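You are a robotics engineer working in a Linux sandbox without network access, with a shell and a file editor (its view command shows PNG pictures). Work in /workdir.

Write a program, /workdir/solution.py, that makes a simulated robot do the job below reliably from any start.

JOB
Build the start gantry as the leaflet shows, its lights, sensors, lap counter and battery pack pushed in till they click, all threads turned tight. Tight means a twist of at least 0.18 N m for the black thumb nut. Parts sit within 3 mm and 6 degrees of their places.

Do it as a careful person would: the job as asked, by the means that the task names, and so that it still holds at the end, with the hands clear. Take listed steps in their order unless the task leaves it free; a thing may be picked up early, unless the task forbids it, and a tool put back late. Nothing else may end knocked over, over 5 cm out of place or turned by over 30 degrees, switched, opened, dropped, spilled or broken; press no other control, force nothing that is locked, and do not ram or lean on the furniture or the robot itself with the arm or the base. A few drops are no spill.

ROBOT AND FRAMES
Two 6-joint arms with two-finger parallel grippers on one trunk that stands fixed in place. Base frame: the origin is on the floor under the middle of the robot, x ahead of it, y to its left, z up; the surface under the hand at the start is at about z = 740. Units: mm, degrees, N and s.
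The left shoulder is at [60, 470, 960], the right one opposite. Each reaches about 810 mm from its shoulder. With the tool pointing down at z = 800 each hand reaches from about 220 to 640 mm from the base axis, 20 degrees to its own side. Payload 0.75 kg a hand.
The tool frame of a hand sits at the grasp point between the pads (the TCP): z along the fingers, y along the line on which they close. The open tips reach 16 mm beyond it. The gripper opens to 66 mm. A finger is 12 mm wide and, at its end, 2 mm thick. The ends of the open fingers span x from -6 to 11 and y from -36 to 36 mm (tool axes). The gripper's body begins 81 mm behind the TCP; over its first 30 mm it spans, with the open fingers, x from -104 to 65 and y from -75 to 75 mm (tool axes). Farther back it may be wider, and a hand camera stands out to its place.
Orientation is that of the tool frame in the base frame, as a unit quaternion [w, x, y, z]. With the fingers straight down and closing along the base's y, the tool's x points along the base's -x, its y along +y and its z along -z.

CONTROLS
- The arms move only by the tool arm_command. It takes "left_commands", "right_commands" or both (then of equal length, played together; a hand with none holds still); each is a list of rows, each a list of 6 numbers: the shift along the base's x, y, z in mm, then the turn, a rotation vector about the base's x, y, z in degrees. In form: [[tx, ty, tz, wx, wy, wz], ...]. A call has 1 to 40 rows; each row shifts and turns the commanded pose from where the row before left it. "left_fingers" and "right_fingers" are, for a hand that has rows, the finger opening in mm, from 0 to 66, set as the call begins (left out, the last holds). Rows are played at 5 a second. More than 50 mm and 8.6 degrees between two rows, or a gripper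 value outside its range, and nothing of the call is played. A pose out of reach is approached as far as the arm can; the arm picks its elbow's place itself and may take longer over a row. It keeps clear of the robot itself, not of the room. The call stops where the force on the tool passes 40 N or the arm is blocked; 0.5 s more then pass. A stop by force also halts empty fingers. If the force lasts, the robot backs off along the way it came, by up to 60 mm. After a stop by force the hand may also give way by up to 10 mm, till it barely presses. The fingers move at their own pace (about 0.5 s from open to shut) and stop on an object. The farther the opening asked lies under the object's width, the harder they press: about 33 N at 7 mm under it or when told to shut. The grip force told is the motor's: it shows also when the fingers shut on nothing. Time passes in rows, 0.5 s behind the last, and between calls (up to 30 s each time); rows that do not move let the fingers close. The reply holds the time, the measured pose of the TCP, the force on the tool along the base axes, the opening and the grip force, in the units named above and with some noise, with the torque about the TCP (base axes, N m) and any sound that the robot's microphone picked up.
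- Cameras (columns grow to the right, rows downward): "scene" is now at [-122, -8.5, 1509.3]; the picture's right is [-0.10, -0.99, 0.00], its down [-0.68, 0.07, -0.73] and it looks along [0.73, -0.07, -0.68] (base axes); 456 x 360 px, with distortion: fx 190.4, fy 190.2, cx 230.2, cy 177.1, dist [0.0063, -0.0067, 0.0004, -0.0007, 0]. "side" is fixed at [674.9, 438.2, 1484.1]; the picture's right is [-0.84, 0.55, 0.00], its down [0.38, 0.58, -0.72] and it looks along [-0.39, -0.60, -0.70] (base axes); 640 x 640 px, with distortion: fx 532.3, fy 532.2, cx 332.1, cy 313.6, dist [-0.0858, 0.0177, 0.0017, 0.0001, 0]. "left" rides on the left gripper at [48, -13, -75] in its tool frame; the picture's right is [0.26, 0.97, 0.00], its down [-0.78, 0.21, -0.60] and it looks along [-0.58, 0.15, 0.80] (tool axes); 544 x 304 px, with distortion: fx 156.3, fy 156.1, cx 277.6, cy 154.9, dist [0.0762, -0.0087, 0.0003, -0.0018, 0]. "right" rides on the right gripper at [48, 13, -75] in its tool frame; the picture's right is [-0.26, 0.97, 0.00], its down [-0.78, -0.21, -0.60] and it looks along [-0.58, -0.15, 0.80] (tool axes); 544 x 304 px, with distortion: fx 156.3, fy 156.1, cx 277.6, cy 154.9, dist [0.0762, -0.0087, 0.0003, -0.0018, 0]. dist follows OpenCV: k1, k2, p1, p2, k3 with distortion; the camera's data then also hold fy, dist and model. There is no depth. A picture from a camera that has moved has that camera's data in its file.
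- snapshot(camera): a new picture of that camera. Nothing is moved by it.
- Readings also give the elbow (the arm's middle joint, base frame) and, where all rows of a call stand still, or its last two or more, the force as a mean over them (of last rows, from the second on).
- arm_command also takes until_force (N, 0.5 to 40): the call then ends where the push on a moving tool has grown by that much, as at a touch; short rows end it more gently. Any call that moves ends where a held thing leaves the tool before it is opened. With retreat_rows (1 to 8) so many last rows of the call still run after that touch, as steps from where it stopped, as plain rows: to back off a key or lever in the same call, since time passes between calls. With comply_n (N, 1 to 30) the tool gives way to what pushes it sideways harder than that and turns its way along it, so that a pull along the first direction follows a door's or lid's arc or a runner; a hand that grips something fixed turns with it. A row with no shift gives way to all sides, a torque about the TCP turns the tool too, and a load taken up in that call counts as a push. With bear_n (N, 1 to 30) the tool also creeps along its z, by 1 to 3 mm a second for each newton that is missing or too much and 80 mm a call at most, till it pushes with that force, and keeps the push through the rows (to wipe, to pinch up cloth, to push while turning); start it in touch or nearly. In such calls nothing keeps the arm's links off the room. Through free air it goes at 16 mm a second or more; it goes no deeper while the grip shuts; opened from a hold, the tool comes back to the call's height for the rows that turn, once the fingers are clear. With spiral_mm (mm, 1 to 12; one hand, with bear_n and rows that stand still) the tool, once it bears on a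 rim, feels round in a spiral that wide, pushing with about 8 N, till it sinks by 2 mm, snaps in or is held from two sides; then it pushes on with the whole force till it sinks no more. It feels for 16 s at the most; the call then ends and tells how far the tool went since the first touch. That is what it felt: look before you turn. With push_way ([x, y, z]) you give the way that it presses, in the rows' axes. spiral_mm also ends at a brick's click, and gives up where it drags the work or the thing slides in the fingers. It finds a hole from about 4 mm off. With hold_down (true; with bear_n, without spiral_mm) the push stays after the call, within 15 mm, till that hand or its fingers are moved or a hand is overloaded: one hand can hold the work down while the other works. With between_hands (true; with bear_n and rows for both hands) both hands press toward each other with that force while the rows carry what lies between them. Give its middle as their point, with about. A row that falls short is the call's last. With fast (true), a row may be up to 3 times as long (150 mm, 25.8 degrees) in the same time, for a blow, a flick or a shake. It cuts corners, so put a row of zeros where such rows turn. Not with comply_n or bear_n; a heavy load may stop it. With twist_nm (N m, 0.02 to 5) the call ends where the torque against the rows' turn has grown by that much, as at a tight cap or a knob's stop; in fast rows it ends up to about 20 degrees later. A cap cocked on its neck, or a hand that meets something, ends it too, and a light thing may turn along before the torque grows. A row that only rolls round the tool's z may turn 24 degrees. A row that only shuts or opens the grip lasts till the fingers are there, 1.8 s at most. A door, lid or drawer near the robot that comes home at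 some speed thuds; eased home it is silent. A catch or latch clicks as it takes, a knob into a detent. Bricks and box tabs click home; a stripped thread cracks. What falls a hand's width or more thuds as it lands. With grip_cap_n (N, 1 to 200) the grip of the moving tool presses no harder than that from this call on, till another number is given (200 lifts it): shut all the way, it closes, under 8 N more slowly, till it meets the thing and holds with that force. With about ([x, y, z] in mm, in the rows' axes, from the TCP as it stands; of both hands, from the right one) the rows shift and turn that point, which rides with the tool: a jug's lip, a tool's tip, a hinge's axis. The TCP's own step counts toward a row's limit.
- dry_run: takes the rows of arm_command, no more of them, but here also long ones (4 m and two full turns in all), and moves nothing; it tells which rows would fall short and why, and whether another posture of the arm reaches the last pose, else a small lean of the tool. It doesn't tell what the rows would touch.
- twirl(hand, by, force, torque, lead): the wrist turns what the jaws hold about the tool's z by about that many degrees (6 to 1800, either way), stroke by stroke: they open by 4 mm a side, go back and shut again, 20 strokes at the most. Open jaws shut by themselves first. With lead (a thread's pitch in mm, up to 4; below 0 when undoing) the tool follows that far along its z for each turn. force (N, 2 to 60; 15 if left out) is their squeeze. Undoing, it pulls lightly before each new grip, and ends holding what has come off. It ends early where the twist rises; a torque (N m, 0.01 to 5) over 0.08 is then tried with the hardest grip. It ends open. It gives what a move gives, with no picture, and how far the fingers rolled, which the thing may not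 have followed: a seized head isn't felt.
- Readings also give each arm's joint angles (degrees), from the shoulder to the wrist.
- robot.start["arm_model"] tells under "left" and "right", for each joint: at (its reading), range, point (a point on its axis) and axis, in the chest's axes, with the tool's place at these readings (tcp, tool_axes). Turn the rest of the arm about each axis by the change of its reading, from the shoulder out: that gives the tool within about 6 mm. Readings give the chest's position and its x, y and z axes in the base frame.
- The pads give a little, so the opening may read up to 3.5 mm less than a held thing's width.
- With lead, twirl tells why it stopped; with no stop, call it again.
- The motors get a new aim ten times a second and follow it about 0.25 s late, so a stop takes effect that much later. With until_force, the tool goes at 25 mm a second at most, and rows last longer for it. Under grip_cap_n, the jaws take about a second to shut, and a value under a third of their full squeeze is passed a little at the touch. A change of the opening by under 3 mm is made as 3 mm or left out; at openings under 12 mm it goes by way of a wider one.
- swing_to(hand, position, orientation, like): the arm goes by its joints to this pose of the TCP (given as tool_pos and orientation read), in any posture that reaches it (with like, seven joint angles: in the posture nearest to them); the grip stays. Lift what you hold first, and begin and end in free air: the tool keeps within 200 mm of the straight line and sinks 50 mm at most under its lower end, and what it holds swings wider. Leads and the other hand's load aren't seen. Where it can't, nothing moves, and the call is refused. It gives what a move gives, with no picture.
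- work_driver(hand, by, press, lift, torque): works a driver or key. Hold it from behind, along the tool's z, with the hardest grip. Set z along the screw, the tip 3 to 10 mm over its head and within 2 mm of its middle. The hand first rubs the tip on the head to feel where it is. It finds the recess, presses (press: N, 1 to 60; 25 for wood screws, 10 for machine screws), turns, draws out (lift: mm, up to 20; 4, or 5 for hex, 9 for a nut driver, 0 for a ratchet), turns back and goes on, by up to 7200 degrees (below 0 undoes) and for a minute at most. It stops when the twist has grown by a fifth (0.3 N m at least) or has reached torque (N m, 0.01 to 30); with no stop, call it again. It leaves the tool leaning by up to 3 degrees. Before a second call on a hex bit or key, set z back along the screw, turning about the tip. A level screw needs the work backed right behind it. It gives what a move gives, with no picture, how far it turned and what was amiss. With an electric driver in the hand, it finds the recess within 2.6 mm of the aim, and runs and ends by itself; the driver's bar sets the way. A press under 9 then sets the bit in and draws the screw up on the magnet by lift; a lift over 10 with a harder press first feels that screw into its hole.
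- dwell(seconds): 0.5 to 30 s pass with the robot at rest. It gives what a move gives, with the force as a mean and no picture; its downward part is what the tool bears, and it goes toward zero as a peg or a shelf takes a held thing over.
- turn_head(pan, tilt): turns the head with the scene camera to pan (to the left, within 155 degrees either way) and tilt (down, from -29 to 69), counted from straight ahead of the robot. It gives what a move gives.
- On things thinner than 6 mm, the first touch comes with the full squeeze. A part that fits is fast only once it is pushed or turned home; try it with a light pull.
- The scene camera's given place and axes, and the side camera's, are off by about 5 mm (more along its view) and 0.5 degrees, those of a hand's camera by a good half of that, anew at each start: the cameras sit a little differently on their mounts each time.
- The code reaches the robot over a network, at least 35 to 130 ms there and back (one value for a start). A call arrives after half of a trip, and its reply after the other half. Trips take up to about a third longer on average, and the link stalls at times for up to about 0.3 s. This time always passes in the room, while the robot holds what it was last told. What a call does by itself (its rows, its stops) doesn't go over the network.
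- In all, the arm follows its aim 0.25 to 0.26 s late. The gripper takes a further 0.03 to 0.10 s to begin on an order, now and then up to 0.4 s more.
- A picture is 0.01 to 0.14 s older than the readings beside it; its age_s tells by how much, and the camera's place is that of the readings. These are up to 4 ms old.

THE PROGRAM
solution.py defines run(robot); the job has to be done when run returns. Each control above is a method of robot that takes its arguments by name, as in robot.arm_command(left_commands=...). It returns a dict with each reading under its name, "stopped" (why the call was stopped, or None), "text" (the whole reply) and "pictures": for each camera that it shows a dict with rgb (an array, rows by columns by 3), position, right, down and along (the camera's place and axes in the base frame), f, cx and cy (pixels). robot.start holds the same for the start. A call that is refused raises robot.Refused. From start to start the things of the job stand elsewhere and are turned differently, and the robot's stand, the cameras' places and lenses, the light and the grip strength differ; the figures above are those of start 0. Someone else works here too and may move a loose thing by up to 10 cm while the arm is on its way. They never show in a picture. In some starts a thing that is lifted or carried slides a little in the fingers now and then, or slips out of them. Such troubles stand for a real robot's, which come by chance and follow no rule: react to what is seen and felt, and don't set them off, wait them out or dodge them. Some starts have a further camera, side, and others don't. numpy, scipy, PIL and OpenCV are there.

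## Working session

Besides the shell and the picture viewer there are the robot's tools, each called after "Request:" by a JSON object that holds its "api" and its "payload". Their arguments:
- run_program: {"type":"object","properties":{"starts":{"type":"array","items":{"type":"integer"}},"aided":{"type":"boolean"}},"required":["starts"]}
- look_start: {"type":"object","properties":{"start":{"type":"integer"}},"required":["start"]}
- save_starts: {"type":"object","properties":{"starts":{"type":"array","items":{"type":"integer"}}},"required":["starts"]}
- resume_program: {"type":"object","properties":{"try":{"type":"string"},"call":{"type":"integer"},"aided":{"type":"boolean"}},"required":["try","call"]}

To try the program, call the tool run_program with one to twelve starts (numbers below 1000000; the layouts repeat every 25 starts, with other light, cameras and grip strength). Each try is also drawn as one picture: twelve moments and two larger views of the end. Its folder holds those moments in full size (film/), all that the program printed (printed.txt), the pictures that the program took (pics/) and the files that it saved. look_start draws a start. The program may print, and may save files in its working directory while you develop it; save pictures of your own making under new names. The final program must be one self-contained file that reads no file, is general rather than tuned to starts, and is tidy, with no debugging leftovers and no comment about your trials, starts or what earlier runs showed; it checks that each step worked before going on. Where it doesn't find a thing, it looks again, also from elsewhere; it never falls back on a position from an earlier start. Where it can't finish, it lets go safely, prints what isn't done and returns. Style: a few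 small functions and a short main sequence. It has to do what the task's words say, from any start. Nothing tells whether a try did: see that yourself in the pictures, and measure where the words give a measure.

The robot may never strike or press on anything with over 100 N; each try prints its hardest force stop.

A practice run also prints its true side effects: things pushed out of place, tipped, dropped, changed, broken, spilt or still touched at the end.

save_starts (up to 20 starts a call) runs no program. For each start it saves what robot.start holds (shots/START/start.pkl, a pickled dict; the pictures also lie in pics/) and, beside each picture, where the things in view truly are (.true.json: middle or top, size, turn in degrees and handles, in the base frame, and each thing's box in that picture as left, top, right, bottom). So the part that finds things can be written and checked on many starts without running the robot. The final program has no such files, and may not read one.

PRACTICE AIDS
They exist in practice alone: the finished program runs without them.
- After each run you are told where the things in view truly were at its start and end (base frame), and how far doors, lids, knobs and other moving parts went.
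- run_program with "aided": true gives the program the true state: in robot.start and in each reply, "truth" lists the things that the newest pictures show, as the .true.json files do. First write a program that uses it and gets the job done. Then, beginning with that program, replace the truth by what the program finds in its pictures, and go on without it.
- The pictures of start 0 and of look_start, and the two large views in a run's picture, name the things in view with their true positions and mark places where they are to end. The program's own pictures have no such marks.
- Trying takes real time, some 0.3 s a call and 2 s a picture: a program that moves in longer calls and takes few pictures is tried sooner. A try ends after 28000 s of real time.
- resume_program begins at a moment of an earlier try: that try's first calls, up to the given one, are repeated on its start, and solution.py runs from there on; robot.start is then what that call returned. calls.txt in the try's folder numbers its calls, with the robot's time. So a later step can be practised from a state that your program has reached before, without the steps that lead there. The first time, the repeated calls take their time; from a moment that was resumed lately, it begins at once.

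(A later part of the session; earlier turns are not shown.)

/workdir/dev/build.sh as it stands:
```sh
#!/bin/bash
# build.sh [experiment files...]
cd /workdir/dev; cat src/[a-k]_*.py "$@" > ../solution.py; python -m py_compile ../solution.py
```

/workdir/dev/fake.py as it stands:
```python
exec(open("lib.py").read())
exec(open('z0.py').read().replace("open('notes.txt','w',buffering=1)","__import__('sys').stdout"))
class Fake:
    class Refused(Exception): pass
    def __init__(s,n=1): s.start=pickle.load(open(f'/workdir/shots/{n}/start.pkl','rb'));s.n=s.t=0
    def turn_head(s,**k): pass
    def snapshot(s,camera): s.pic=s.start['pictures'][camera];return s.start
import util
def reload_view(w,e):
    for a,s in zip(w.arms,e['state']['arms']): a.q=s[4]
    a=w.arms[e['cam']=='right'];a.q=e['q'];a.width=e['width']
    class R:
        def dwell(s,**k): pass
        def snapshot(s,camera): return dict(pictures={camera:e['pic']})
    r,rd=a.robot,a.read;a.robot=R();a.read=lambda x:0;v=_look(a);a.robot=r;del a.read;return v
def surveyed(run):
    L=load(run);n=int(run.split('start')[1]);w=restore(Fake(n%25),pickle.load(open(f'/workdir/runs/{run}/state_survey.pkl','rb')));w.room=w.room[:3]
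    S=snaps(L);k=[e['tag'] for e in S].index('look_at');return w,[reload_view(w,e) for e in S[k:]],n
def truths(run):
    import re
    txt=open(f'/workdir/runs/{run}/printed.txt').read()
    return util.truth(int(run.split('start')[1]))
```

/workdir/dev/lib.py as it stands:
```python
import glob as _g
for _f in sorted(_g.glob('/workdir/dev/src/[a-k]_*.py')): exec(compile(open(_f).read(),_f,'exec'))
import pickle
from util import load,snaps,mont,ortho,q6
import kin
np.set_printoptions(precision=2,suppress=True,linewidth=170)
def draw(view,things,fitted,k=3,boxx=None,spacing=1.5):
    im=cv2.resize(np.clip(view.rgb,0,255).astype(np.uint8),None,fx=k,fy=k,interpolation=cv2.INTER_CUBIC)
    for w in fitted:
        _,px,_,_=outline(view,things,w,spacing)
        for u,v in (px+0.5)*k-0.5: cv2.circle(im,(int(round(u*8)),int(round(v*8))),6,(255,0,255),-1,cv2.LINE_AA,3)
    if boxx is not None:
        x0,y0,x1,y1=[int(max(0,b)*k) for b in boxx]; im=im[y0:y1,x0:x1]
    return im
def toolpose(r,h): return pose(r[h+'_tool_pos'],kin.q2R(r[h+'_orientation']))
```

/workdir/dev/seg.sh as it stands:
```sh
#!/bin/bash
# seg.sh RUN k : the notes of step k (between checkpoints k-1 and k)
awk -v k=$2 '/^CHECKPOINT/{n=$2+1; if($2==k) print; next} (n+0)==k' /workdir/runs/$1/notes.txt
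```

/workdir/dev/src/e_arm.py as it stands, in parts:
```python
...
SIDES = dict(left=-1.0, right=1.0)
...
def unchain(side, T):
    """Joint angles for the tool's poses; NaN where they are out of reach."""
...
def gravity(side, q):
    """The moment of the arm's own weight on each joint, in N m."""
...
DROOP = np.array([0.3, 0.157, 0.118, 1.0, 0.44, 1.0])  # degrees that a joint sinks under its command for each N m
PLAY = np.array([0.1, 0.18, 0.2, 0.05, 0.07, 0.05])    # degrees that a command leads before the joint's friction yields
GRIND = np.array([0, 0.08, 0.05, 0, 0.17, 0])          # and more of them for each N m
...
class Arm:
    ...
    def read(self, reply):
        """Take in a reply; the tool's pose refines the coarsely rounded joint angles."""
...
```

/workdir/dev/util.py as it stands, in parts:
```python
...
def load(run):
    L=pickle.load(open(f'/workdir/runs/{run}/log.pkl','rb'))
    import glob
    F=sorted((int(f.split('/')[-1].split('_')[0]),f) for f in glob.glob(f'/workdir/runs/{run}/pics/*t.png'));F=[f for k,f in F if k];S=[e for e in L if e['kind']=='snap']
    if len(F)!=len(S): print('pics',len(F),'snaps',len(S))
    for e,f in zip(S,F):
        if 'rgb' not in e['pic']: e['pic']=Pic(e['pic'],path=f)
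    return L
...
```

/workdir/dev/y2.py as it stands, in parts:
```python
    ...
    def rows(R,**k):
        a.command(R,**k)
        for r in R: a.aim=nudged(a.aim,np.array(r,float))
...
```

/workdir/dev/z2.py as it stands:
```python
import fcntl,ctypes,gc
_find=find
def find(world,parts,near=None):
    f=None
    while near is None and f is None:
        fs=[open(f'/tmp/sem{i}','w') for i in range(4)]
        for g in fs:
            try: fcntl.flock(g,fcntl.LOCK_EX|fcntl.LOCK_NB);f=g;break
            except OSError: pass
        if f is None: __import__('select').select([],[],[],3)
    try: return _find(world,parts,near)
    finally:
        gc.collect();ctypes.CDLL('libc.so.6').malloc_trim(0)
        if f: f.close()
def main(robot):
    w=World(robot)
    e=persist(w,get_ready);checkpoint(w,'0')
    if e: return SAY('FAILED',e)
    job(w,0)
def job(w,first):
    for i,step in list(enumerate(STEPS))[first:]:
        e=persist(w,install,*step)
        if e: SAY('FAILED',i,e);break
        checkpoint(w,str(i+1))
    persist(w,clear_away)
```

```bash
cd /workdir/dev; sort -k3 -n mem.log | tail -3; head -3 mem.log; ./build.sh z0.py z2.py
```

```text
bash: line 190: setsid: command not found
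bash: line 190: setsid: command not found
```

Request:
{"api": "run_program", "payload": {"starts": [139,140,141,142,143,144,145,146,147,148,149], "aided": true}}

```text
start 139: the program ran to its end; ended at 1981 s after 926 calls; force stops 0; side effects: none; picture: runs/024_start139/film.png
truly, at the start (base frame, mm): gantry beam middle [342.0, -20.0, 748.0], turned -96.0 degrees; gantry post middle [597.0, 137.0, 793.0], turned -118.0 degrees; gantry post middle [498.0, 264.0, 793.0], turned -101.0 degrees; black thumb nut middle [298.0, 226.0, 747.0], turned 133.0 degrees; black thumb nut middle [489.0, 146.0, 747.0], turned 6.0 degrees; lane sensor middle [319.0, -412.0, 750.0], turned -20.0 degrees; lane sensor middle [492.0, -473.0, 750.0], turned 142.0 degrees; red start light middle [464.0, -263.0, 752.0], turned 93.0 degrees; yellow start light middle [522.0, -321.0, 752.0], turned 1.0 degrees; green start light middle [309.0, -328.0, 752.0], turned 118.0 degrees; lap counter middle [296.0, -256.0, 749.0], turned -170.0 degrees; battery pack middle [424.0, -478.0, 749.0], turned 7.0 degrees; start line base middle [485.0, -65.0, 753.0], turned -90.0 degrees; leaflet middle [668.0, -272.0, 873.0], turned -90.0 degrees
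truly, at the end (base frame, mm): gantry beam middle [511.0, -64.0, 834.0], turned -90.0 degrees; gantry post middle [510.0, -214.0, 799.0], turned -2.0 degrees; gantry post middle [512.0, 86.0, 799.0], turned 89.0 degrees; black thumb nut middle [510.0, -214.0, 849.0], turned -154.0 degrees; black thumb nut middle [512.0, 86.0, 849.0], turned -77.0 degrees; lane sensor middle [319.0, -412.0, 750.0], turned -20.0 degrees; lane sensor middle [366.0, 9.0, 749.0], turned 68.0 degrees; red start light middle [464.0, -263.0, 752.0], turned 93.0 degrees; yellow start light middle [522.0, -321.0, 752.0], turned 1.0 degrees; green start light middle [309.0, -328.0, 752.0], turned 118.0 degrees; lap counter middle [296.0, -256.0, 749.0], turned -170.0 degrees; battery pack middle [424.0, -478.0, 749.0], turned 7.0 degrees
truly, parts that move: pedal bin lid turns from 0 (shut) to 94 (open) degrees: -0 at the start, -0 to -0 on the way, -0 at the end
** not home 1.62 1393.2
** not home 1.57 1405.0
** not home 2.00 1417.0
** not home 1.47 1429.2
** TROUBLE the lane sensor does not go home 1431.4
** not home 70.99 1468.3
** TROUBLE the base is not where it was 1543.6
** TROUBLE the lane sensor does not go in 1708.7
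** TROUBLE the lane sensor does not go in 1835.3
** TROUBLE the lane sensor is not where it was 1872.5
** TROUBLE the lane sensor is not where it was 1905.4
** TROUBLE the lane sensor is not where it was 1941.6
** TROUBLE stopped in row 38 (right hand): the arm was blocked (hand on something outside) 1973.1
** FAILED 5 stopped in row 38 (right hand): the arm was blocked (hand on something outside 1973.1

start 140: the program ran to its end; ended at 1891 s after 827 calls; force stops 1, the hardest at 40 N; side effects: none; picture: runs/024_start140/film.png
truly, at the start (base frame, mm): gantry beam middle [309.0, -46.0, 748.0], turned -88.0 degrees; gantry post middle [528.0, 166.0, 793.0], turned -125.0 degrees; gantry post middle [352.0, 173.0, 793.0], turned -103.0 degrees; black thumb nut middle [401.0, 161.0, 747.0], turned 39.0 degrees; black thumb nut middle [286.0, 187.0, 747.0], turned -6.0 degrees; lane sensor middle [426.0, -541.0, 750.0], turned -151.0 degrees; lane sensor middle [250.0, 19.0, 750.0], turned -107.0 degrees; red start light middle [379.0, -433.0, 752.0], turned -118.0 degrees; yellow start light middle [402.0, -488.0, 752.0], turned 2.0 degrees; green start light middle [491.0, -452.0, 752.0], turned -104.0 degrees; lap counter middle [469.0, -375.0, 752.0], turned 137.0 degrees; battery pack middle [244.0, -288.0, 749.0], turned -50.0 degrees; start line base middle [435.0, -65.0, 753.0], turned -90.0 degrees; leaflet middle [632.0, -289.0, 873.0], turned -90.0 degrees
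truly, at the end (base frame, mm): gantry beam middle [460.0, -65.0, 834.0], turned -90.0 degrees; gantry post middle [460.0, -215.0, 799.0], turned -2.0 degrees; gantry post middle [460.0, 85.0, 799.0], turned 89.0 degrees; black thumb nut middle [460.0, 85.0, 849.0], turned -142.0 degrees; black thumb nut middle [460.0, -215.0, 849.0], turned -126.0 degrees; lane sensor middle [461.0, 23.0, 839.0], turned -163.0 degrees; lane sensor middle [460.0, -153.0, 839.0], turned 146.0 degrees; red start light middle [460.0, -25.0, 851.0], turned -121.0 degrees; yellow start light middle [460.0, -65.0, 851.0], turned -151.0 degrees; green start light middle [460.0, -105.0, 851.0], turned -155.0 degrees; lap counter middle [402.0, 75.0, 770.0], turned -90.0 degrees; battery pack middle [402.0, -213.0, 770.0], turned 89.0 degrees
** TROUBLE stopped in row 9 (right hand): the force on the tool passed its limit at 40 N ( 1596.9

start 141: the program ran to its end; ended at 1923 s after 845 calls; force stops 0; side effects: none; picture: runs/024_start141/film.png
truly, at the start (base frame, mm): gantry beam middle [328.0, 33.0, 748.0], turned -96.0 degrees; gantry post middle [546.0, 197.0, 793.0], turned -58.0 degrees; gantry post middle [417.0, 269.0, 793.0], turned -93.0 degrees; black thumb nut middle [582.0, 149.0, 747.0], turned -92.0 degrees; black thumb nut middle [335.0, 245.0, 747.0], turned -179.0 degrees; lane sensor middle [255.0, -151.0, 750.0], turned 17.0 degrees; lane sensor middle [265.0, -270.0, 750.0], turned 48.0 degrees; red start light middle [425.0, -450.0, 752.0], turned -35.0 degrees; yellow start light middle [444.0, -357.0, 756.0], turned -41.0 degrees; green start light middle [375.0, -369.0, 773.0], turned -125.0 degrees; lap counter middle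 [469.0, -284.0, 752.0], turned -158.0 degrees; battery pack middle [492.0, -380.0, 749.0], turned 169.0 degrees; start line base middle [435.0, -65.0, 753.0], turned -90.0 degrees; leaflet middle [626.0, -285.0, 873.0], turned -90.0 degrees
truly, at the end (base frame, mm): gantry beam middle [457.0, -63.0, 834.0], turned -89.0 degrees; gantry post middle [460.0, -214.0, 799.0], turned 91.0 degrees; gantry post middle [455.0, 86.0, 799.0], turned 89.0 degrees; black thumb nut middle [465.0, -202.0, 853.0], turned -31.0 degrees; black thumb nut middle [455.0, 86.0, 849.0], turned -173.0 degrees; lane sensor middle [255.0, -151.0, 750.0], turned 17.0 degrees; lane sensor middle [265.0, -270.0, 750.0], turned 48.0 degrees; red start light middle [425.0, -450.0, 752.0], turned -35.0 degrees; yellow start light middle [444.0, -357.0, 756.0], turned -41.0 degrees; green start light middle [375.0, -369.0, 773.0], turned -125.0 degrees; lap counter middle [469.0, -284.0, 752.0], turned -158.0 degrees; battery pack middle [492.0, -380.0, 749.0], turned 169.0 degrees; leaflet middle [631.0, -287.0, 873.0], turned -91.0 degrees
truly, parts that move: pedal bin lid turns from 0 (shut) to 94 (open) degrees: -0 at the start, -0 to -0 on the way, -0 at the end
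** TROUBLE the thumb nut is not where it was 991.7
** TROUBLE the thumb nut is not where it was 1102.9
** TROUBLE there is no free way 1350.5
** TROUBLE there is no free way 1583.5
** TROUBLE there is no way to bring the thumb nut to its place 1901.9
** TROUBLE there is no way to bring the thumb nut to its place 1901.9
** TROUBLE there is no way to bring the thumb nut to its place 1901.9
** TROUBLE there is no way to bring the thumb nut to its place 1901.9
** FAILED 4 there is no way to bring the thumb nut to its place 1901.9

start 142: the program ran to its end; ended at 1855 s after 813 calls; force stops 0; side effects: none; picture: runs/024_start142/film.png
truly, at the start (base frame, mm): gantry beam middle [294.0, -26.0, 748.0], turned 86.0 degrees; gantry post middle [493.0, 143.0, 793.0], turned -64.0 degrees; gantry post middle [536.0, 251.0, 793.0], turned -57.0 degrees; black thumb nut middle [429.0, 199.0, 747.0], turned -14.0 degrees; black thumb nut middle [379.0, 262.0, 747.0], turned 45.0 degrees; lane sensor middle [254.0, -466.0, 750.0], turned -13.0 degrees; lane sensor middle [385.0, -505.0, 750.0], turned 89.0 degrees; red start light middle [502.0, -355.0, 752.0], turned 165.0 degrees; yellow start light middle [310.0, -234.0, 752.0], turned -92.0 degrees; green start light middle [232.0, -405.0, 752.0], turned 152.0 degrees; lap counter middle [251.0, -308.0, 749.0], turned -91.0 degrees; battery pack middle [481.0, -270.0, 749.0], turned -133.0 degrees; start line base middle [435.0, -65.0, 753.0], turned -90.0 degrees; leaflet middle [635.0, -307.0, 873.0], turned -89.0 degrees
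truly, at the end (base frame, mm): gantry beam middle [461.0, -65.0, 834.0], turned -90.0 degrees; gantry post middle [460.0, -215.0, 799.0], turned 88.0 degrees; gantry post middle [460.0, 85.0, 799.0], turned -2.0 degrees; black thumb nut middle [460.0, 85.0, 849.0], turned 102.0 degrees; black thumb nut middle [460.0, -215.0, 849.0], turned -116.0 degrees; lane sensor middle [461.0, -153.0, 839.0], turned 163.0 degrees; lane sensor middle [461.0, 23.0, 839.0], turned -166.0 degrees; red start light middle [461.0, -25.0, 851.0], turned -170.0 degrees; yellow start light middle [461.0, -65.0, 851.0], turned -174.0 degrees; green start light middle [461.0, -105.0, 851.0], turned 151.0 degrees; lap counter middle [403.0, 75.0, 770.0], turned -90.0 degrees; battery pack middle [402.0, -213.0, 770.0], turned 89.0 degrees; leaflet middle [635.0, -307.0, 873.0], turned -89.0 degrees
truly, parts that move: pedal bin lid turns from 0 (shut) to 94 (open) degrees: -0 at the start, -0 to -0 on the way, -0 at the end

start 143: the program ran to its end; ended at 1158 s after 542 calls; force stops 0; side effects: none; picture: runs/024_start143/film.png
truly, at the start (base frame, mm): gantry beam middle [343.0, -59.0, 748.0], turned -90.0 degrees; gantry post middle [295.0, 46.0, 793.0], turned -119.0 degrees; gantry post middle [401.0, 181.0, 793.0], turned -103.0 degrees; black thumb nut middle [584.0, 148.0, 747.0], turned -108.0 degrees; black thumb nut middle [475.0, 268.0, 747.0], turned 168.0 degrees; lane sensor middle [249.0, -452.0, 750.0], turned -110.0 degrees; lane sensor middle [455.0, -441.0, 750.0], turned 107.0 degrees; red start light middle [280.0, -326.0, 752.0], turned 175.0 degrees; yellow start light middle [402.0, -481.0, 752.0], turned -94.0 degrees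; green start light middle [373.0, -429.0, 752.0], turned -119.0 degrees; lap counter middle [481.0, -333.0, 751.0], turned -49.0 degrees; battery pack middle [267.0, -202.0, 749.0], turned 129.0 degrees; start line base middle [435.0, -65.0, 753.0], turned -90.0 degrees; leaflet middle [629.0, -255.0, 873.0], turned -90.0 degrees
truly, at the end (base frame, mm): gantry beam middle [460.0, -65.0, 834.0], turned -90.0 degrees; gantry post middle [460.0, 85.0, 799.0], turned 88.0 degrees; gantry post middle [459.0, -216.0, 799.0], turned -91.0 degrees; black thumb nut middle [459.0, -216.0, 849.0], turned 150.0 degrees; black thumb nut middle [460.0, 85.0, 849.0], turned 77.0 degrees; lane sensor middle [249.0, -452.0, 750.0], turned -110.0 degrees; lane sensor middle [455.0, -441.0, 750.0], turned 107.0 degrees; red start light middle [280.0, -326.0, 752.0], turned 175.0 degrees; yellow start light middle [402.0, -481.0, 752.0], turned -94.0 degrees; green start light middle [373.0, -429.0, 752.0], turned -119.0 degrees; lap counter middle [481.0, -333.0, 751.0], turned -49.0 degrees; battery pack middle [267.0, -202.0, 749.0], turned 129.0 degrees
truly, parts that move: pedal bin lid turns from 0 (shut) to 94 (open) degrees: -0 at the start, -0 to -0 on the way, -0 at the end
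** TROUBLE the fingers miss the thumb nut 929.8
** TROUBLE the fingers miss the thumb nut 968.1
** TROUBLE the fingers miss the thumb nut 1006.0
** TROUBLE the fingers miss the thumb nut 1042.9
** TROUBLE the fingers miss the thumb nut 1080.0
** TROUBLE the fingers miss the thumb nut 1120.5
** TROUBLE the fingers miss the thumb nut 1134.4
** TROUBLE the fingers miss the thumb nut 1148.2
** FAILED 4 the fingers miss the thumb nut 1148.2

start 144: the program ran to its end; ended at 1881 s after 936 calls; force stops 0; side effects: none; picture: runs/024_start144/film.png
truly, at the start (base frame, mm): gantry beam middle [433.0, -27.0, 748.0], turned 91.0 degrees; gantry post middle [524.0, 158.0, 793.0], turned -95.0 degrees; gantry post middle [647.0, 226.0, 793.0], turned -67.0 degrees; black thumb nut middle [470.0, 323.0, 747.0], turned 67.0 degrees; black thumb nut middle [369.0, 28.0, 747.0], turned -148.0 degrees; lane sensor middle [332.0, -35.0, 750.0], turned 174.0 degrees; lane sensor middle [343.0, -79.0, 750.0], turned 19.0 degrees; red start light middle [589.0, -418.0, 752.0], turned -110.0 degrees; yellow start light middle [538.0, -261.0, 752.0], turned 75.0 degrees; green start light middle [474.0, -426.0, 752.0], turned -69.0 degrees; lap counter middle [432.0, -491.0, 749.0], turned -96.0 degrees; battery pack middle [350.0, -238.0, 749.0], turned 103.0 degrees; leaflet middle [732.0, -294.0, 873.0], turned -90.0 degrees; start line base middle [535.0, -65.0, 753.0], turned -90.0 degrees
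truly, at the end (base frame, mm): gantry beam middle [559.0, -65.0, 834.0], turned -90.0 degrees; gantry post middle [560.0, 85.0, 799.0], turned -1.0 degrees; gantry post middle [559.0, -215.0, 799.0], turned 88.0 degrees; black thumb nut middle [559.0, -215.0, 849.0], turned 64.0 degrees; black thumb nut middle [560.0, 85.0, 849.0], turned -113.0 degrees; lane sensor middle [559.0, -153.0, 839.0], turned 179.0 degrees; lane sensor middle [559.0, 23.0, 839.0], turned -167.0 degrees; red start light middle [559.0, -25.0, 851.0], turned -122.0 degrees; yellow start light middle [559.0, -65.0, 851.0], turned -56.0 degrees; green start light middle [319.0, -1.0, 752.0], turned 108.0 degrees; lap counter middle [432.0, -491.0, 749.0], turned -96.0 degrees; battery pack middle [350.0, -238.0, 749.0], turned 103.0 degrees
truly, parts that move: pedal bin lid turns from 0 (shut) to 94 (open) degrees: -0 at the start, -0 to -0 on the way, -0 at the end
** TROUBLE the fingers miss the thumb nut 650.2
** TROUBLE the fingers miss the thumb nut 719.3
** TROUBLE the fingers miss the thumb nut 748.3
** TROUBLE the fingers miss the thumb nut 848.6
** TROUBLE there is no way to bring the green light to its place 1838.8
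** TROUBLE there is no way to bring the green light to its place 1841.9
** TROUBLE there is no way to bring the green light to its place 1844.9
** TROUBLE there is no way to bring the green light to its place 1847.8
** TROUBLE there is no way to bring the green light to its place 1847.8
** TROUBLE there is no way to bring the green light to its place 1847.8
** TROUBLE there is no way to bring the green light to its place 1847.8
** TROUBLE there is no way to bring the green light to its place 1847.8
** FAILED 9 there is no way to bring the green light to its place 1847.8

start 145: the program ran to its end; ended at 813 s after 430 calls; force stops 0; side effects: none; picture: runs/024_start145/film.png
truly, at the start (base frame, mm): gantry beam middle [327.0, -112.0, 748.0], turned -78.0 degrees; gantry post middle [469.0, 125.0, 793.0], turned -100.0 degrees; gantry post middle [540.0, 101.0, 793.0], turned -108.0 degrees; black thumb nut middle [560.0, 268.0, 747.0], turned 87.0 degrees; black thumb nut middle [438.0, 173.0, 747.0], turned 139.0 degrees; lane sensor middle [389.0, -513.0, 750.0], turned -95.0 degrees; lane sensor middle [461.0, -436.0, 754.0], turned 102.0 degrees; red start light middle [506.0, -499.0, 752.0], turned -77.0 degrees; yellow start light middle [460.0, -307.0, 752.0], turned 115.0 degrees; green start light middle [534.0, -357.0, 752.0], turned -89.0 degrees; lap counter middle [308.0, -361.0, 749.0], turned 69.0 degrees; battery pack middle [536.0, -406.0, 749.0], turned -39.0 degrees; start line base middle [485.0, -115.0, 753.0], turned -90.0 degrees; leaflet middle [685.0, -328.0, 873.0], turned -90.0 degrees
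truly, at the end (base frame, mm): gantry beam middle [510.0, -114.0, 834.0], turned -90.0 degrees; gantry post middle [510.0, 35.0, 799.0], turned 0.0 degrees; gantry post middle [510.0, -265.0, 799.0], turned 180.0 degrees; black thumb nut middle [510.0, 35.0, 852.0], turned -69.0 degrees; black thumb nut middle [438.0, 173.0, 747.0], turned 139.0 degrees; lane sensor middle [389.0, -513.0, 750.0], turned -95.0 degrees; lane sensor middle [461.0, -436.0, 754.0], turned 102.0 degrees; red start light middle [506.0, -499.0, 752.0], turned -77.0 degrees; yellow start light middle [460.0, -307.0, 752.0], turned 115.0 degrees; green start light middle [534.0, -357.0, 752.0], turned -89.0 degrees; lap counter middle [308.0, -361.0, 749.0], turned 69.0 degrees; battery pack middle [536.0, -406.0, 749.0], turned -39.0 degrees
truly, parts that move: pedal bin lid turns from 0 (shut) to 94 (open) degrees: -0 at the start, -0 to -0 on the way, -0 at the end
** TROUBLE the fingers miss the thumb nut 571.4
** TROUBLE the fingers miss the thumb nut 584.2
** TROUBLE the fingers miss the thumb nut 597.1
** TROUBLE the fingers miss the thumb nut 610.1
** TROUBLE the fingers miss the thumb nut 665.5
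** TROUBLE the fingers miss the thumb nut 707.2
** TROUBLE the fingers miss the thumb nut 735.5
** TROUBLE the fingers miss the thumb nut 806.8
** FAILED 3 the fingers miss the thumb nut 806.8

start 146: the program ran to its end; ended at 1272 s after 567 calls; force stops 0; side effects: none; picture: runs/024_start146/film.png
truly, at the start (base frame, mm): gantry beam middle [288.0, 60.0, 748.0], turned -82.0 degrees; gantry post middle [567.0, 173.0, 793.0], turned -117.0 degrees; gantry post middle [531.0, 247.0, 793.0], turned -99.0 degrees; black thumb nut middle [429.0, 275.0, 747.0], turned -11.0 degrees; black thumb nut middle [287.0, 302.0, 747.0], turned 118.0 degrees; lane sensor middle [459.0, -392.0, 750.0], turned -60.0 degrees; lane sensor middle [501.0, -326.0, 750.0], turned 160.0 degrees; red start light middle [361.0, -439.0, 752.0], turned -78.0 degrees; yellow start light middle [242.0, -269.0, 752.0], turned 5.0 degrees; green start light middle [329.0, -464.0, 752.0], turned -1.0 degrees; lap counter middle [421.0, -425.0, 752.0], turned 103.0 degrees; battery pack middle [249.0, -405.0, 749.0], turned 171.0 degrees; start line base middle [435.0, -65.0, 753.0], turned -90.0 degrees; leaflet middle [607.0, -238.0, 873.0], turned -90.0 degrees
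truly, at the end (base frame, mm): gantry beam middle [460.0, -65.0, 834.0], turned -90.0 degrees; gantry post middle [460.0, -215.0, 799.0], turned 179.0 degrees; gantry post middle [460.0, 85.0, 799.0], turned -91.0 degrees; black thumb nut middle [460.0, -215.0, 851.0], turned 179.0 degrees; black thumb nut middle [460.0, 85.0, 849.0], turned -111.0 degrees; lane sensor middle [459.0, -392.0, 750.0], turned -60.0 degrees; lane sensor middle [501.0, -326.0, 750.0], turned 160.0 degrees; red start light middle [361.0, -439.0, 752.0], turned -78.0 degrees; yellow start light middle [242.0, -269.0, 752.0], turned 5.0 degrees; green start light middle [329.0, -464.0, 752.0], turned -1.0 degrees; lap counter middle [421.0, -425.0, 752.0], turned 103.0 degrees; battery pack middle [249.0, -405.0, 749.0], turned 171.0 degrees; leaflet middle [607.0, -238.0, 873.0], turned -90.0 degrees
truly, parts that move: pedal bin lid turns from 0 (shut) to 94 (open) degrees: -0 at the start, -0 to -0 on the way, -0 at the end
** TROUBLE the fingers miss the thumb nut 1140.1
** TROUBLE the fingers miss the thumb nut 1154.0
** TROUBLE the fingers miss the thumb nut 1192.0
** TROUBLE the fingers miss the thumb nut 1206.0
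** TROUBLE the fingers miss the thumb nut 1220.1
** TROUBLE the fingers miss the thumb nut 1234.3
** TROUBLE the fingers miss the thumb nut 1248.1
** TROUBLE the fingers miss the thumb nut 1262.1
** FAILED 4 the fingers miss the thumb nut 1262.1

start 147: the program ran to its end; ended at 2019 s after 948 calls; force stops 0; side effects: none; picture: runs/024_start147/film.png
truly, at the start (base frame, mm): gantry beam middle [382.0, -98.0, 748.0], turned -94.0 degrees; gantry post middle [577.0, 41.0, 793.0], turned -125.0 degrees; gantry post middle [590.0, 183.0, 793.0], turned -99.0 degrees; black thumb nut middle [477.0, 210.0, 747.0], turned 84.0 degrees; black thumb nut middle [489.0, 125.0, 747.0], turned 97.0 degrees; lane sensor middle [308.0, -298.0, 750.0], turned -98.0 degrees; lane sensor middle [460.0, -319.0, 754.0], turned -160.0 degrees; red start light middle [493.0, -493.0, 752.0], turned 48.0 degrees; yellow start light middle [504.0, -444.0, 756.0], turned -31.0 degrees; green start light middle [298.0, -17.0, 752.0], turned 142.0 degrees; lap counter middle [388.0, -524.0, 749.0], turned -147.0 degrees; battery pack middle [298.0, -430.0, 749.0], turned -148.0 degrees; start line base middle [485.0, -115.0, 753.0], turned -90.0 degrees; leaflet middle [662.0, -315.0, 873.0], turned -91.0 degrees
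truly, at the end (base frame, mm): gantry beam middle [510.0, -114.0, 834.0], turned -90.0 degrees; gantry post middle [511.0, -265.0, 799.0], turned -91.0 degrees; gantry post middle [510.0, 35.0, 799.0], turned -91.0 degrees; black thumb nut middle [510.0, 35.0, 849.0], turned 37.0 degrees; black thumb nut middle [511.0, -265.0, 849.0], turned 60.0 degrees; lane sensor middle [510.0, -26.0, 839.0], turned -177.0 degrees; lane sensor middle [511.0, -202.0, 839.0], turned -157.0 degrees; red start light middle [510.0, -74.0, 851.0], turned -166.0 degrees; yellow start light middle [510.0, -114.0, 851.0], turned -170.0 degrees; green start light middle [510.0, -154.0, 851.0], turned -167.0 degrees; lap counter middle [452.0, 25.0, 770.0], turned -90.0 degrees; battery pack middle [453.0, -263.0, 771.0], turned 90.0 degrees
truly, parts that move: pedal bin lid turns from 0 (shut) to 94 (open) degrees: -0 at the start, -0 to -0 on the way, -0 at the end
** TROUBLE the beam is not where it was 362.9

start 148: the program ran to its end; ended at 1888 s after 853 calls; force stops 0; side effects: none; picture: runs/024_start148/film.png
truly, at the start (base frame, mm): gantry beam middle [303.0, 152.0, 748.0], turned 97.0 degrees; gantry post middle [533.0, 156.0, 793.0], turned -107.0 degrees; gantry post middle [449.0, 205.0, 793.0], turned -56.0 degrees; black thumb nut middle [295.0, -60.0, 747.0], turned 112.0 degrees; black thumb nut middle [435.0, 151.0, 747.0], turned -57.0 degrees; lane sensor middle [469.0, -468.0, 750.0], turned -68.0 degrees; lane sensor middle [300.0, -221.0, 750.0], turned -172.0 degrees; red start light middle [360.0, -482.0, 752.0], turned -28.0 degrees; yellow start light middle [492.0, -380.0, 752.0], turned 150.0 degrees; green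 start light middle [255.0, -310.0, 752.0], turned -102.0 degrees; lap counter middle [467.0, -308.0, 752.0], turned 73.0 degrees; battery pack middle [301.0, -473.0, 749.0], turned -96.0 degrees; leaflet middle [631.0, -268.0, 873.0], turned -89.0 degrees; start line base middle [435.0, -65.0, 753.0], turned -90.0 degrees
truly, at the end (base frame, mm): gantry beam middle [460.0, -66.0, 834.0], turned -90.0 degrees; gantry post middle [460.0, -215.0, 799.0], turned 89.0 degrees; gantry post middle [460.0, 85.0, 799.0], turned 89.0 degrees; black thumb nut middle [460.0, 85.0, 849.0], turned -114.0 degrees; black thumb nut middle [460.0, -215.0, 849.0], turned -97.0 degrees; lane sensor middle [460.0, 22.0, 839.0], turned -152.0 degrees; lane sensor middle [460.0, -154.0, 839.0], turned 178.0 degrees; red start light middle [460.0, -26.0, 851.0], turned -118.0 degrees; yellow start light middle [460.0, -66.0, 851.0], turned -48.0 degrees; green start light middle [460.0, -106.0, 851.0], turned -146.0 degrees; lap counter middle [402.0, 75.0, 770.0], turned -90.0 degrees; battery pack middle [402.0, -213.0, 770.0], turned 89.0 degrees; leaflet middle [631.0, -268.0, 873.0], turned -89.0 degrees
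** TROUBLE the battery pack is not where it was 1796.8

start 149: the program ran to its end; ended at 1646 s after 743 calls; force stops 0; side effects: none; picture: runs/024_start149/film.png
truly, at the start (base frame, mm): gantry beam middle [320.0, -34.0, 748.0], turned -100.0 degrees; gantry post middle [383.0, 213.0, 793.0], turned -111.0 degrees; gantry post middle [491.0, 280.0, 793.0], turned -74.0 degrees; black thumb nut middle [539.0, 171.0, 747.0], turned 1.0 degrees; black thumb nut middle [431.0, 227.0, 747.0], turned 104.0 degrees; lane sensor middle [335.0, -470.0, 750.0], turned -74.0 degrees; lane sensor middle [451.0, -447.0, 750.0], turned -41.0 degrees; red start light middle [419.0, -374.0, 756.0], turned 68.0 degrees; yellow start light middle [407.0, -321.0, 765.0], turned -152.0 degrees; green start light middle [238.0, -151.0, 752.0], turned 163.0 degrees; lap counter middle [455.0, -271.0, 753.0], turned -47.0 degrees; battery pack middle [467.0, -346.0, 751.0], turned 48.0 degrees; start line base middle [435.0, -65.0, 753.0], turned -90.0 degrees; leaflet middle [619.0, -233.0, 873.0], turned -92.0 degrees
truly, at the end (base frame, mm): gantry beam middle [461.0, -65.0, 834.0], turned -90.0 degrees; gantry post middle [460.0, -215.0, 799.0], turned 88.0 degrees; gantry post middle [460.0, 85.0, 799.0], turned 90.0 degrees; black thumb nut middle [460.0, -215.0, 849.0], turned -112.0 degrees; black thumb nut middle [460.0, 85.0, 849.0], turned -165.0 degrees; lane sensor middle [461.0, 23.0, 839.0], turned 171.0 degrees; lane sensor middle [461.0, -153.0, 839.0], turned 137.0 degrees; red start light middle [461.0, -25.0, 851.0], turned 177.0 degrees; yellow start light middle [461.0, -65.0, 851.0], turned 123.0 degrees; green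 start light middle [461.0, -105.0, 851.0], turned 147.0 degrees; lap counter middle [402.0, 75.0, 770.0], turned -90.0 degrees; battery pack middle [402.0, -213.0, 771.0], turned 90.0 degrees
truly, parts that move: pedal bin lid turns from 0 (shut) to 94 (open) degrees: -0 at the start, -0 to -0 on the way, -0 at the end
** not home 8.49 1491.8
** not home 8.55 1506.8
```

```bash
cd /workdir/dev; ./seg.sh 024_start145 4 | grep -v "gantry\|then" | cut -c1-130 | tail -75
```

```text
    down [-1.6, 3.1, -12.3, 0.3, 0.6, 0.1]
** TROUBLE the fingers miss the thumb nut
tighten left 20.00 13
 # 58 call 294 t 578.40
  left 0.87 [0.9, 0.6, -0.1, -0.4, 0.8, -0.0]
 # 59 call 296 t 580.00
    down [0.4, 3.9, -6.7, 0.1, 0.4, 0.4]
** TROUBLE the fingers miss the thumb nut
tighten left 20.00 13
 # 60 call 304 t 591.00
  left 0.87 [1.1, 0.6, 0.2, -0.2, 0.5, 0.0]
 # 61 call 306 t 592.80
    down [-0.4, 3.6, -8.6, 0.2, 0.6, 0.1]
** TROUBLE the fingers miss the thumb nut
tighten left 20.00 13
 # 62 call 314 t 604.00
  left 0.88 [0.9, 0.6, -0.1, -0.0, 0.6, -0.2]
 # 63 call 316 t 605.80
    down [-1.1, 4.6, -8.8, 0.4, 0.4, 0.3]
** TROUBLE the fingers miss the thumb nut
tighten left 20.00 13
 # 64 call 324 t 617.10
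  left 0.88 [1.0, 0.7, -0.1, -0.1, 0.5, 0.1]
 # 65 call 326 t 618.80
    down [0.4, 3.1, -1.7, -0.1, -0.1, 0.2]
  turned 0.09 24.40 [-0.9, 1.2, 0.2] [-0.6, -3.0, 1.5, 0.1, 0.1, 0.5]
 # 66 call 333 t 633.10
    down [1.2, 2.9, -2.0, -0.5, -0.0, 0.1]
  turned 0.03 24.40 [-12.0, 9.3, -0.6] [-0.5, -3.5, 1.9, 0.3, 0.2, 0.6]
 # 67 call 340 t 647.20
    down [-0.6, 2.1, -3.2, 0.0, 0.1, -0.3]
  turned 0.09 24.40 [-13.6, 10.2, 0.0] [-0.4, -3.3, 1.8, -0.1, 0.1, 0.6]
 # 68 call 347 t 662.10
    down [-1.7, 2.5, -8.2, 0.2, 0.4, -0.2]
** TROUBLE the fingers miss the thumb nut
tighten left 20.00 13
 # 69 call 355 t 672.10
  left 0.88 [0.7, 0.8, -0.7, 0.0, 0.6, 0.0]
 # 70 call 357 t 673.60
    down [0.4, 3.0, -5.1, 0.0, 0.4, -0.0]
  turned 0.06 24.40 [-11.2, 9.3, 1.9] [-0.4, -3.0, 4.6, -0.2, -0.1, 0.6]
 # 71 call 364 t 690.20
    down [1.6, 3.2, -0.6, -0.2, 0.1, 0.1]
  turned 0.04 24.40 [-13.9, 9.4, 0.8] [-1.2, -3.3, 0.3, 0.2, 0.1, 0.7]
 # 72 call 371 t 703.50
    down [-0.0, 3.9, -11.1, 0.3, 0.5, -0.3]
** TROUBLE the fingers miss the thumb nut
tighten left 20.00 13
 # 73 call 379 t 714.00
  left 0.87 [0.1, -0.3, -1.4, -0.3, 0.1, 0.2]
 # 74 call 381 t 715.90
    down [1.9, 3.6, -0.1, -0.3, -0.1, 0.2]
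  turned -0.00 24.40 [-11.3, 8.7, -2.0] [-1.6, -2.4, 0.4, 0.4, -0.1, 0.4]
 # 75 call 388 t 731.90
    down [0.9, 2.5, -7.6, -0.1, 0.1, 0.1]
** TROUBLE the fingers miss the thumb nut
tighten left 20.00 13
 # 76 call 396 t 742.10
  left 0.88 [1.5, 0.7, -1.4, -0.3, 0.6, 0.1]
 # 77 call 398 t 743.90
    down [0.6, 2.5, -1.7, -0.2, 0.2, 0.1]
  turned -0.00 24.40 [-12.5, 9.0, -1.5] [0.2, -0.1, 0.7, 0.0, 0.1, 0.4]
 # 78 call 405 t 759.80
    down [1.1, 2.4, -3.3, -0.6, -0.0, -0.0]
  turned 0.06 24.40 [-12.3, 10.7, -0.6] [-0.4, -1.7, 2.7, 0.0, 0.2, 0.5]
 # 79 call 412 t 773.10
    down [0.4, 1.8, -3.6, -0.0, 0.2, 0.2]
  turned 0.06 24.40 [-13.0, 9.8, -1.9] [0.5, -0.4, 1.5, -0.1, 0.1, 0.6]
 # 80 call 419 t 787.60
    down [2.1, 2.8, -3.3, -0.3, 0.2, 0.1]
  turned 0.04 24.40 [-12.1, 10.0, -1.9] [-0.3, -0.9, 2.8, -0.0, 0.1, 0.4]
 # 81 call 426 t 802.90
    down [1.2, 3.6, -7.4, -0.3, 0.2, 0.0]
** TROUBLE the fingers miss the thumb nut
** FAILED 3 the fingers miss the thumb nut
```

```bash
cd /workdir/dev; ./seg.sh 024_start146 5 | grep -v "gantry\|then" | cut -c1-130 | tail -60 | head -40; ./seg.sh 024_start143 5 | grep -v "gantry\|then" | cut -c1-130 | tail -70 | head -60
```

```text
    down [3.2, 2.7, -3.6, 0.2, -0.2, 0.0]
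  turned 0.02 24.30 [7.6, 4.7, -2.2] [-1.6, -2.2, 3.3, 0.2, -0.4, 0.2]
 # 89 call 465 t 1062.50
    down [3.8, 3.0, -1.5, 0.4, -0.5, 0.3]
  turned 0.00 24.30 [7.8, 4.3, -5.7] [-1.0, -2.5, 2.4, 0.1, 0.2, 0.1]
 # 90 call 472 t 1086.50
    down [1.6, 0.0, -5.8, -0.0, 0.4, 0.2]
  turned 0.01 24.70 [7.7, 4.6, -3.0] [-1.8, -0.7, 4.9, 0.3, -0.3, 0.1]
 # 91 call 479 t 1112.60
    down [1.9, 0.9, -5.6, 0.1, -0.1, 0.1]
  turned 0.03 25.10 [7.7, 4.4, -4.4] [-1.4, 0.2, 4.9, 0.2, -0.3, 0.2]
 # 92 call 486 t 1136.20
    down [2.2, 0.9, -6.0, -0.1, -0.0, 0.1]
** TROUBLE the fingers miss the thumb nut
tighten right 0.00 38
 # 93 call 494 t 1147.00
  left 0.67 [-1.0, 0.9, -2.2, -0.7, 0.2, 0.0]
 # 94 call 496 t 1149.10
    down [1.8, 0.1, -6.2, -0.0, 0.1, -0.0]
** TROUBLE the fingers miss the thumb nut
tighten right 0.00 38
 # 95 call 504 t 1161.00
  left 0.65 [-1.0, 0.9, -2.2, -0.8, 0.3, -0.0]
 # 96 call 506 t 1162.90
    down [2.2, 0.3, -3.9, 0.2, -0.3, -0.1]
  turned 0.02 24.70 [4.8, 2.8, -5.0] [-1.2, -0.8, 3.9, 0.0, 0.1, 0.1]
 # 97 call 513 t 1188.00
    down [1.4, -0.0, -6.6, -0.0, 0.0, 0.2]
** TROUBLE the fingers miss the thumb nut
tighten right 0.00 38
 # 98 call 521 t 1199.00
  left 0.65 [-0.7, -0.1, -3.2, -0.6, 0.3, -0.1]
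 # 99 call 523 t 1201.10
    down [1.3, -0.9, -6.2, -0.0, 0.0, 0.2]
** TROUBLE the fingers miss the thumb nut
tighten right 0.00 38
 # 100 call 531 t 1213.20
  left 0.66 [-0.8, 0.0, -3.3, -0.4, 0.1, -0.1]
 # 101 call 533 t 1215.10
    down [1.6, -0.4, -7.0, 0.0, 0.0, 0.1]
tighten right 0.00 38
 # 71 call 417 t 874.90
  left 0.72 [-1.5, -0.6, 0.6, -0.2, 0.5, 0.1]
 # 72 call 419 t 876.90
    down [4.5, 0.7, -3.1, -0.3, -0.1, -0.0]
  turned 0.03 24.30 [9.1, 5.1, -2.6] [-3.1, -1.5, 2.9, -0.0, -0.0, 0.1]
 # 73 call 426 t 902.40
    down [6.4, 2.2, -1.0, 0.2, -0.8, -0.1]
  turned 0.01 24.20 [10.6, 5.0, -3.1] [-2.1, -3.9, 2.4, -0.3, 0.1, -0.1]
 # 74 call 433 t 925.90
    down [2.2, -0.4, -6.4, -0.6, 0.3, -0.2]
** TROUBLE the fingers miss the thumb nut
tighten right 0.00 38
 # 75 call 441 t 936.90
  left 0.66 [-1.2, -0.4, -0.6, -0.0, 0.3, 0.2]
 # 76 call 443 t 938.70
    down [4.7, 1.6, -4.8, -0.4, -0.1, -0.1]
  turned 0.01 24.50 [9.4, 5.1, -1.9] [-2.0, -1.9, 4.3, -0.2, 0.2, 0.1]
 # 77 call 450 t 964.30
    down [3.0, -0.3, -6.1, -0.6, -0.0, -0.2]
** TROUBLE the fingers miss the thumb nut
tighten right 0.00 38
 # 78 call 458 t 974.80
  left 0.65 [-1.2, -0.5, -1.5, -0.1, 0.2, 0.2]
 # 79 call 460 t 976.80
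    down [4.3, 0.6, -5.0, -0.5, -0.1, -0.3]
  turned 0.07 24.80 [10.8, 5.6, -3.2] [-2.6, -1.8, 4.2, -0.1, -0.0, 0.4]
 # 80 call 467 t 1002.20
    down [2.1, 0.1, -6.2, -0.7, 0.1, -0.1]
** TROUBLE the fingers miss the thumb nut
tighten right 0.00 38
 # 81 call 475 t 1012.90
  left 0.70 [-1.1, 0.8, -2.1, -0.7, 0.2, -0.3]
 # 82 call 477 t 1014.60
    down [3.4, 0.2, -4.9, -0.2, -0.1, 0.1]
  turned 0.02 24.80 [8.1, 3.2, -3.7] [-2.0, -1.7, 4.6, -0.2, 0.1, 0.3]
 # 83 call 484 t 1039.10
    down [2.5, -0.4, -6.5, -0.4, -0.3, -0.1]
** TROUBLE the fingers miss the thumb nut
tighten right 0.00 38
 # 84 call 492 t 1049.80
  left 0.70 [-1.0, 0.8, -2.6, -0.5, 0.4, 0.1]
 # 85 call 494 t 1051.80
    down [4.0, 1.1, -5.4, -0.1, -0.1, -0.1]
  turned 0.08 24.10 [10.5, 5.2, -3.2] [-1.3, -2.1, 4.7, -0.3, 0.3, 0.2]
 # 86 call 501 t 1076.20
    down [2.1, -0.4, -7.3, -0.4, -0.0, -0.3]
** TROUBLE the fingers miss the thumb nut
tighten right 0.00 38
 # 87 call 509 t 1087.10
  left 0.69 [-1.1, 0.8, -3.4, -0.9, 0.3, -0.2]
 # 88 call 511 t 1089.00
    down [3.3, -0.5, -5.5, -0.5, -0.4, -0.1]
  turned 0.46 24.30 [8.9, 2.7, -1.8] [-0.7, -3.9, 5.5, -0.6, 0.3, 2.8]
 # 89 call 518 t 1116.40
    down [3.6, -0.6, -7.4, -0.3, -0.2, -0.5]
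** TROUBLE the fingers miss the thumb nut
tighten right 0.00 38
 # 90 call 526 t 1127.50
  left 0.68 [-1.0, -0.6, -4.6, -0.2, 0.1, -0.0]
```

```bash
cd /workdir/dev; cat > t52.py <<'E'
exec(open("fake.py").read())
import sys,glob
def data(run,name):
    L=pickle.load(open(f'/workdir/runs/{run}/log.pkl','rb'));side=SIDES[name];rows=[];prev=None
    for e in L:
        if e['kind']=='cmd' and e['arm']==name:
            if e['aim'] is not None and not e['stop'] and ('travel' in e['by'] or 'settle' in e['by']) and e['n']<40:
                c=unchain(side,e['aim'][None])[0];d=e['q']-e['q0']
                way=np.sign(d) if 'travel' in e['by'] else np.sign(d)*0
                if 'travel' in e['by']: rows.append((c-e['q'],gravity(side,e['q'][None])[0],np.where(np.abs(d)>3,way,np.nan),e['q'],np.full(6,e['t'])))
    return np.array(rows)
if __name__=='__main__':
  for run in sys.argv[1:]:
    for name in SIDES:
        D=data(run,name);s=''
        for j in (0,1,2,4):
            r,m,w=D[:,0,j],D[:,1,j],D[:,2,j];ok=np.isfinite(w)&np.isfinite(r);r,m,w=r[ok],m[ok],w[ok]
            old=r-(-DROOP[j]*m+w*(PLAY[j]+GRIND[j]*abs(m)))
            A=np.c_[-m,w*(PLAY[j]+GRIND[j]*abs(m)),1+0*m];x=np.linalg.lstsq(A,r,rcond=None)[0]
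            s+=' | j%d old %+.2f±%.2f droop %.3f fr %.2f c %+.2f sd %.2f'%(j+1,old.mean(),old.std(),x[0],x[1],x[2],(r-A@x).std())
        print(run[-3:],name[0],len(D),s)
E
python t52.py 023_start133 024_start14{0,2,3,4,5,6,7,8,9}
```

```text
133 l 32  | j1 old -0.02±0.11 droop 0.000 fr 1.06 c -0.02 sd 0.11 | j2 old +0.09±0.16 droop 0.139 fr 0.99 c -0.03 sd 0.15 | j3 old -0.18±0.36 droop -0.151 fr 1.17 c -1.11 sd 0.34 | j5 old -0.03±0.24 droop 0.499 fr 1.25 c -0.02 sd 0.24
133 r 28  | j1 old -0.06±0.14 droop 0.000 fr 0.93 c -0.06 sd 0.14 | j2 old -0.10±0.25 droop 0.166 fr 1.02 c -0.05 sd 0.25 | j3 old +0.07±0.33 droop 0.171 fr 0.89 c +0.25 sd 0.33 | j5 old -0.03±0.25 droop 0.397 fr 1.84 c -0.03 sd 0.24
140 l 47  | j1 old -0.05±0.14 droop 0.000 fr 0.80 c -0.05 sd 0.14 | j2 old +0.02±0.17 droop 0.153 fr 1.04 c -0.01 sd 0.17 | j3 old -0.22±0.45 droop 0.116 fr 0.75 c -0.22 sd 0.44 | j5 old +0.10±0.27 droop 0.321 fr 0.43 c +0.09 sd 0.27
140 r 64  | j1 old -0.04±0.31 droop 0.000 fr 1.46 c -0.04 sd 0.31 | j2 old +0.09±0.34 droop 0.132 fr 1.07 c -0.05 sd 0.33 | j3 old +0.06±0.46 droop -0.175 fr 1.36 c -0.87 sd 0.42 | j5 old -0.21±0.45 droop -0.319 fr 1.81 c -0.15 sd 0.43
142 l 43  | j1 old -0.13±0.17 droop 0.000 fr 1.73 c -0.13 sd 0.15 | j2 old -0.14±0.18 droop 0.166 fr 1.04 c -0.09 sd 0.18 | j3 old +0.00±0.51 droop 0.242 fr 0.97 c +0.43 sd 0.51 | j5 old +0.06±0.56 droop 0.792 fr 3.08 c +0.11 sd 0.53
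142 r 70  | j1 old -0.01±0.20 droop 0.000 fr 1.56 c -0.01 sd 0.20 | j2 old -0.08±0.15 droop 0.146 fr 1.09 c -0.15 sd 0.13 | j3 old +0.08±0.19 droop 0.196 fr 1.17 c +0.31 sd 0.17 | j5 old -0.08±0.24 droop 0.614 fr 1.89 c -0.08 sd 0.22
143 l 40  | j1 old -0.01±0.18 droop 0.000 fr 1.56 c -0.00 sd 0.17 | j2 old -0.00±0.20 droop 0.155 fr 1.01 c -0.02 sd 0.20 | j3 old -0.17±0.36 droop 0.188 fr 1.08 c +0.07 sd 0.36 | j5 old +0.14±0.30 droop 0.502 fr 1.94 c +0.14 sd 0.28
143 r 40  | j1 old +0.03±0.22 droop 0.000 fr 1.34 c +0.03 sd 0.22 | j2 old +0.15±0.36 droop 0.151 fr 1.00 c +0.12 sd 0.36 | j3 old -0.18±0.46 droop 0.198 fr 1.11 c +0.07 sd 0.46 | j5 old -0.07±0.43 droop 0.684 fr 1.81 c -0.08 sd 0.42
144 l 42  | j1 old +0.06±0.15 droop 0.000 fr 1.38 c +0.06 sd 0.15 | j2 old -0.61±0.94 droop 0.305 fr 1.44 c +0.38 sd 0.82 | j3 old +0.92±1.69 droop -1.761 fr 1.12 c -5.69 sd 1.64 | j5 old -0.48±0.89 droop 1.379 fr 4.15 c -0.31 sd 0.84
144 r 59  | j1 old -0.09±0.17 droop 0.000 fr 1.09 c -0.09 sd 0.17 | j2 old +0.04±0.25 droop 0.167 fr 1.10 c +0.11 sd 0.24 | j3 old -0.20±0.46 droop -0.082 fr 1.15 c -0.86 sd 0.45 | j5 old -0.03±0.29 droop 0.419 fr 1.90 c -0.02 sd 0.28
145 l 44  | j1 old -0.09±0.29 droop 0.000 fr 2.60 c -0.10 sd 0.24 | j2 old -0.37±0.75 droop 0.276 fr 1.17 c +0.46 sd 0.70 | j3 old +0.91±1.40 droop -1.955 fr 1.14 c -6.36 sd 1.33 | j5 old -0.51±0.76 droop 3.486 fr 2.17 c -0.19 sd 0.70
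145 r 30  | j1 old -0.08±0.11 droop 0.000 fr 0.95 c -0.08 sd 0.11 | j2 old +0.01±0.15 droop 0.146 fr 1.04 c -0.05 sd 0.15 | j3 old -0.06±0.22 droop -0.118 fr 1.27 c -0.84 sd 0.20 | j5 old -0.01±0.22 droop 0.893 fr 0.66 c -0.01 sd 0.21
146 l 55  | j1 old +0.10±0.17 droop 0.000 fr 1.69 c +0.09 sd 0.15 | j2 old -0.03±0.16 droop 0.149 fr 1.10 c -0.09 sd 0.14 | j3 old -0.10±0.24 droop 0.103 fr 0.98 c -0.15 sd 0.24 | j5 old +0.08±0.25 droop 0.316 fr 1.79 c +0.08 sd 0.24
146 r 54  | j1 old -0.05±0.10 droop 0.000 fr 0.90 c -0.05 sd 0.10 | j2 old +0.11±0.16 droop 0.143 fr 0.98 c +0.03 sd 0.16 | j3 old -0.05±0.28 droop 0.095 fr 1.03 c -0.13 sd 0.28 | j5 old -0.24±0.36 droop 0.391 fr 2.37 c -0.22 sd 0.35
147 l 39  | j1 old -0.08±0.11 droop 0.000 fr 1.36 c -0.08 sd 0.10 | j2 old +0.13±0.21 droop 0.144 fr 1.00 c +0.04 sd 0.21 | j3 old -0.27±0.40 droop 0.461 fr 1.05 c +0.92 sd 0.39 | j5 old +0.07±0.30 droop -0.823 fr 2.47 c -0.03 sd 0.26
147 r 71  | j1 old -0.04±0.22 droop 0.000 fr 1.55 c -0.04 sd 0.21 | j2 old +0.05±0.20 droop 0.133 fr 1.04 c -0.10 sd 0.19 | j3 old -0.17±0.30 droop 0.200 fr 1.06 c +0.08 sd 0.30 | j5 old +0.04±0.28 droop 0.443 fr 2.29 c +0.05 sd 0.25
148 l 45  | j1 old +0.01±0.18 droop 0.000 fr 2.02 c +0.01 sd 0.14 | j2 old -0.10±0.19 droop 0.142 fr 1.09 c -0.21 sd 0.17 | j3 old +0.11±0.31 droop 0.031 fr 0.63 c -0.19 sd 0.28 | j5 old -0.03±0.28 droop 0.627 fr 2.36 c -0.02 sd 0.25
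148 r 72  | j1 old +0.03±0.24 droop 0.000 fr 2.12 c +0.04 sd 0.21 | j2 old -0.36±0.41 droop 0.125 fr 0.97 c -0.55 sd 0.41 | j3 old +0.54±0.74 droop 0.896 fr -0.02 c +2.99 sd 0.60 | j5 old -0.11±0.46 droop 0.483 fr 1.19 c -0.11 sd 0.46
149 l 42  | j1 old +0.09±0.23 droop 0.000 fr 1.22 c +0.09 sd 0.23 | j2 old +0.02±0.23 droop 0.129 fr 1.03 c -0.16 sd 0.22 | j3 old -0.18±0.38 droop 0.311 fr 1.04 c +0.47 sd 0.37 | j5 old +0.04±0.35 droop -0.630 fr 2.30 c +0.01 sd 0.32
149 r 67  | j1 old -0.00±0.23 droop 0.000 fr 1.12 c +0.00 sd 0.23 | j2 old +0.28±0.25 droop 0.135 fr 1.02 c +0.15 sd 0.24 | j3 old -0.32±0.42 droop 0.054 fr 1.17 c -0.53 sd 0.42 | j5 old +0.03±0.27 droop -0.034 fr 1.83 c +0.06 sd 0.25
```

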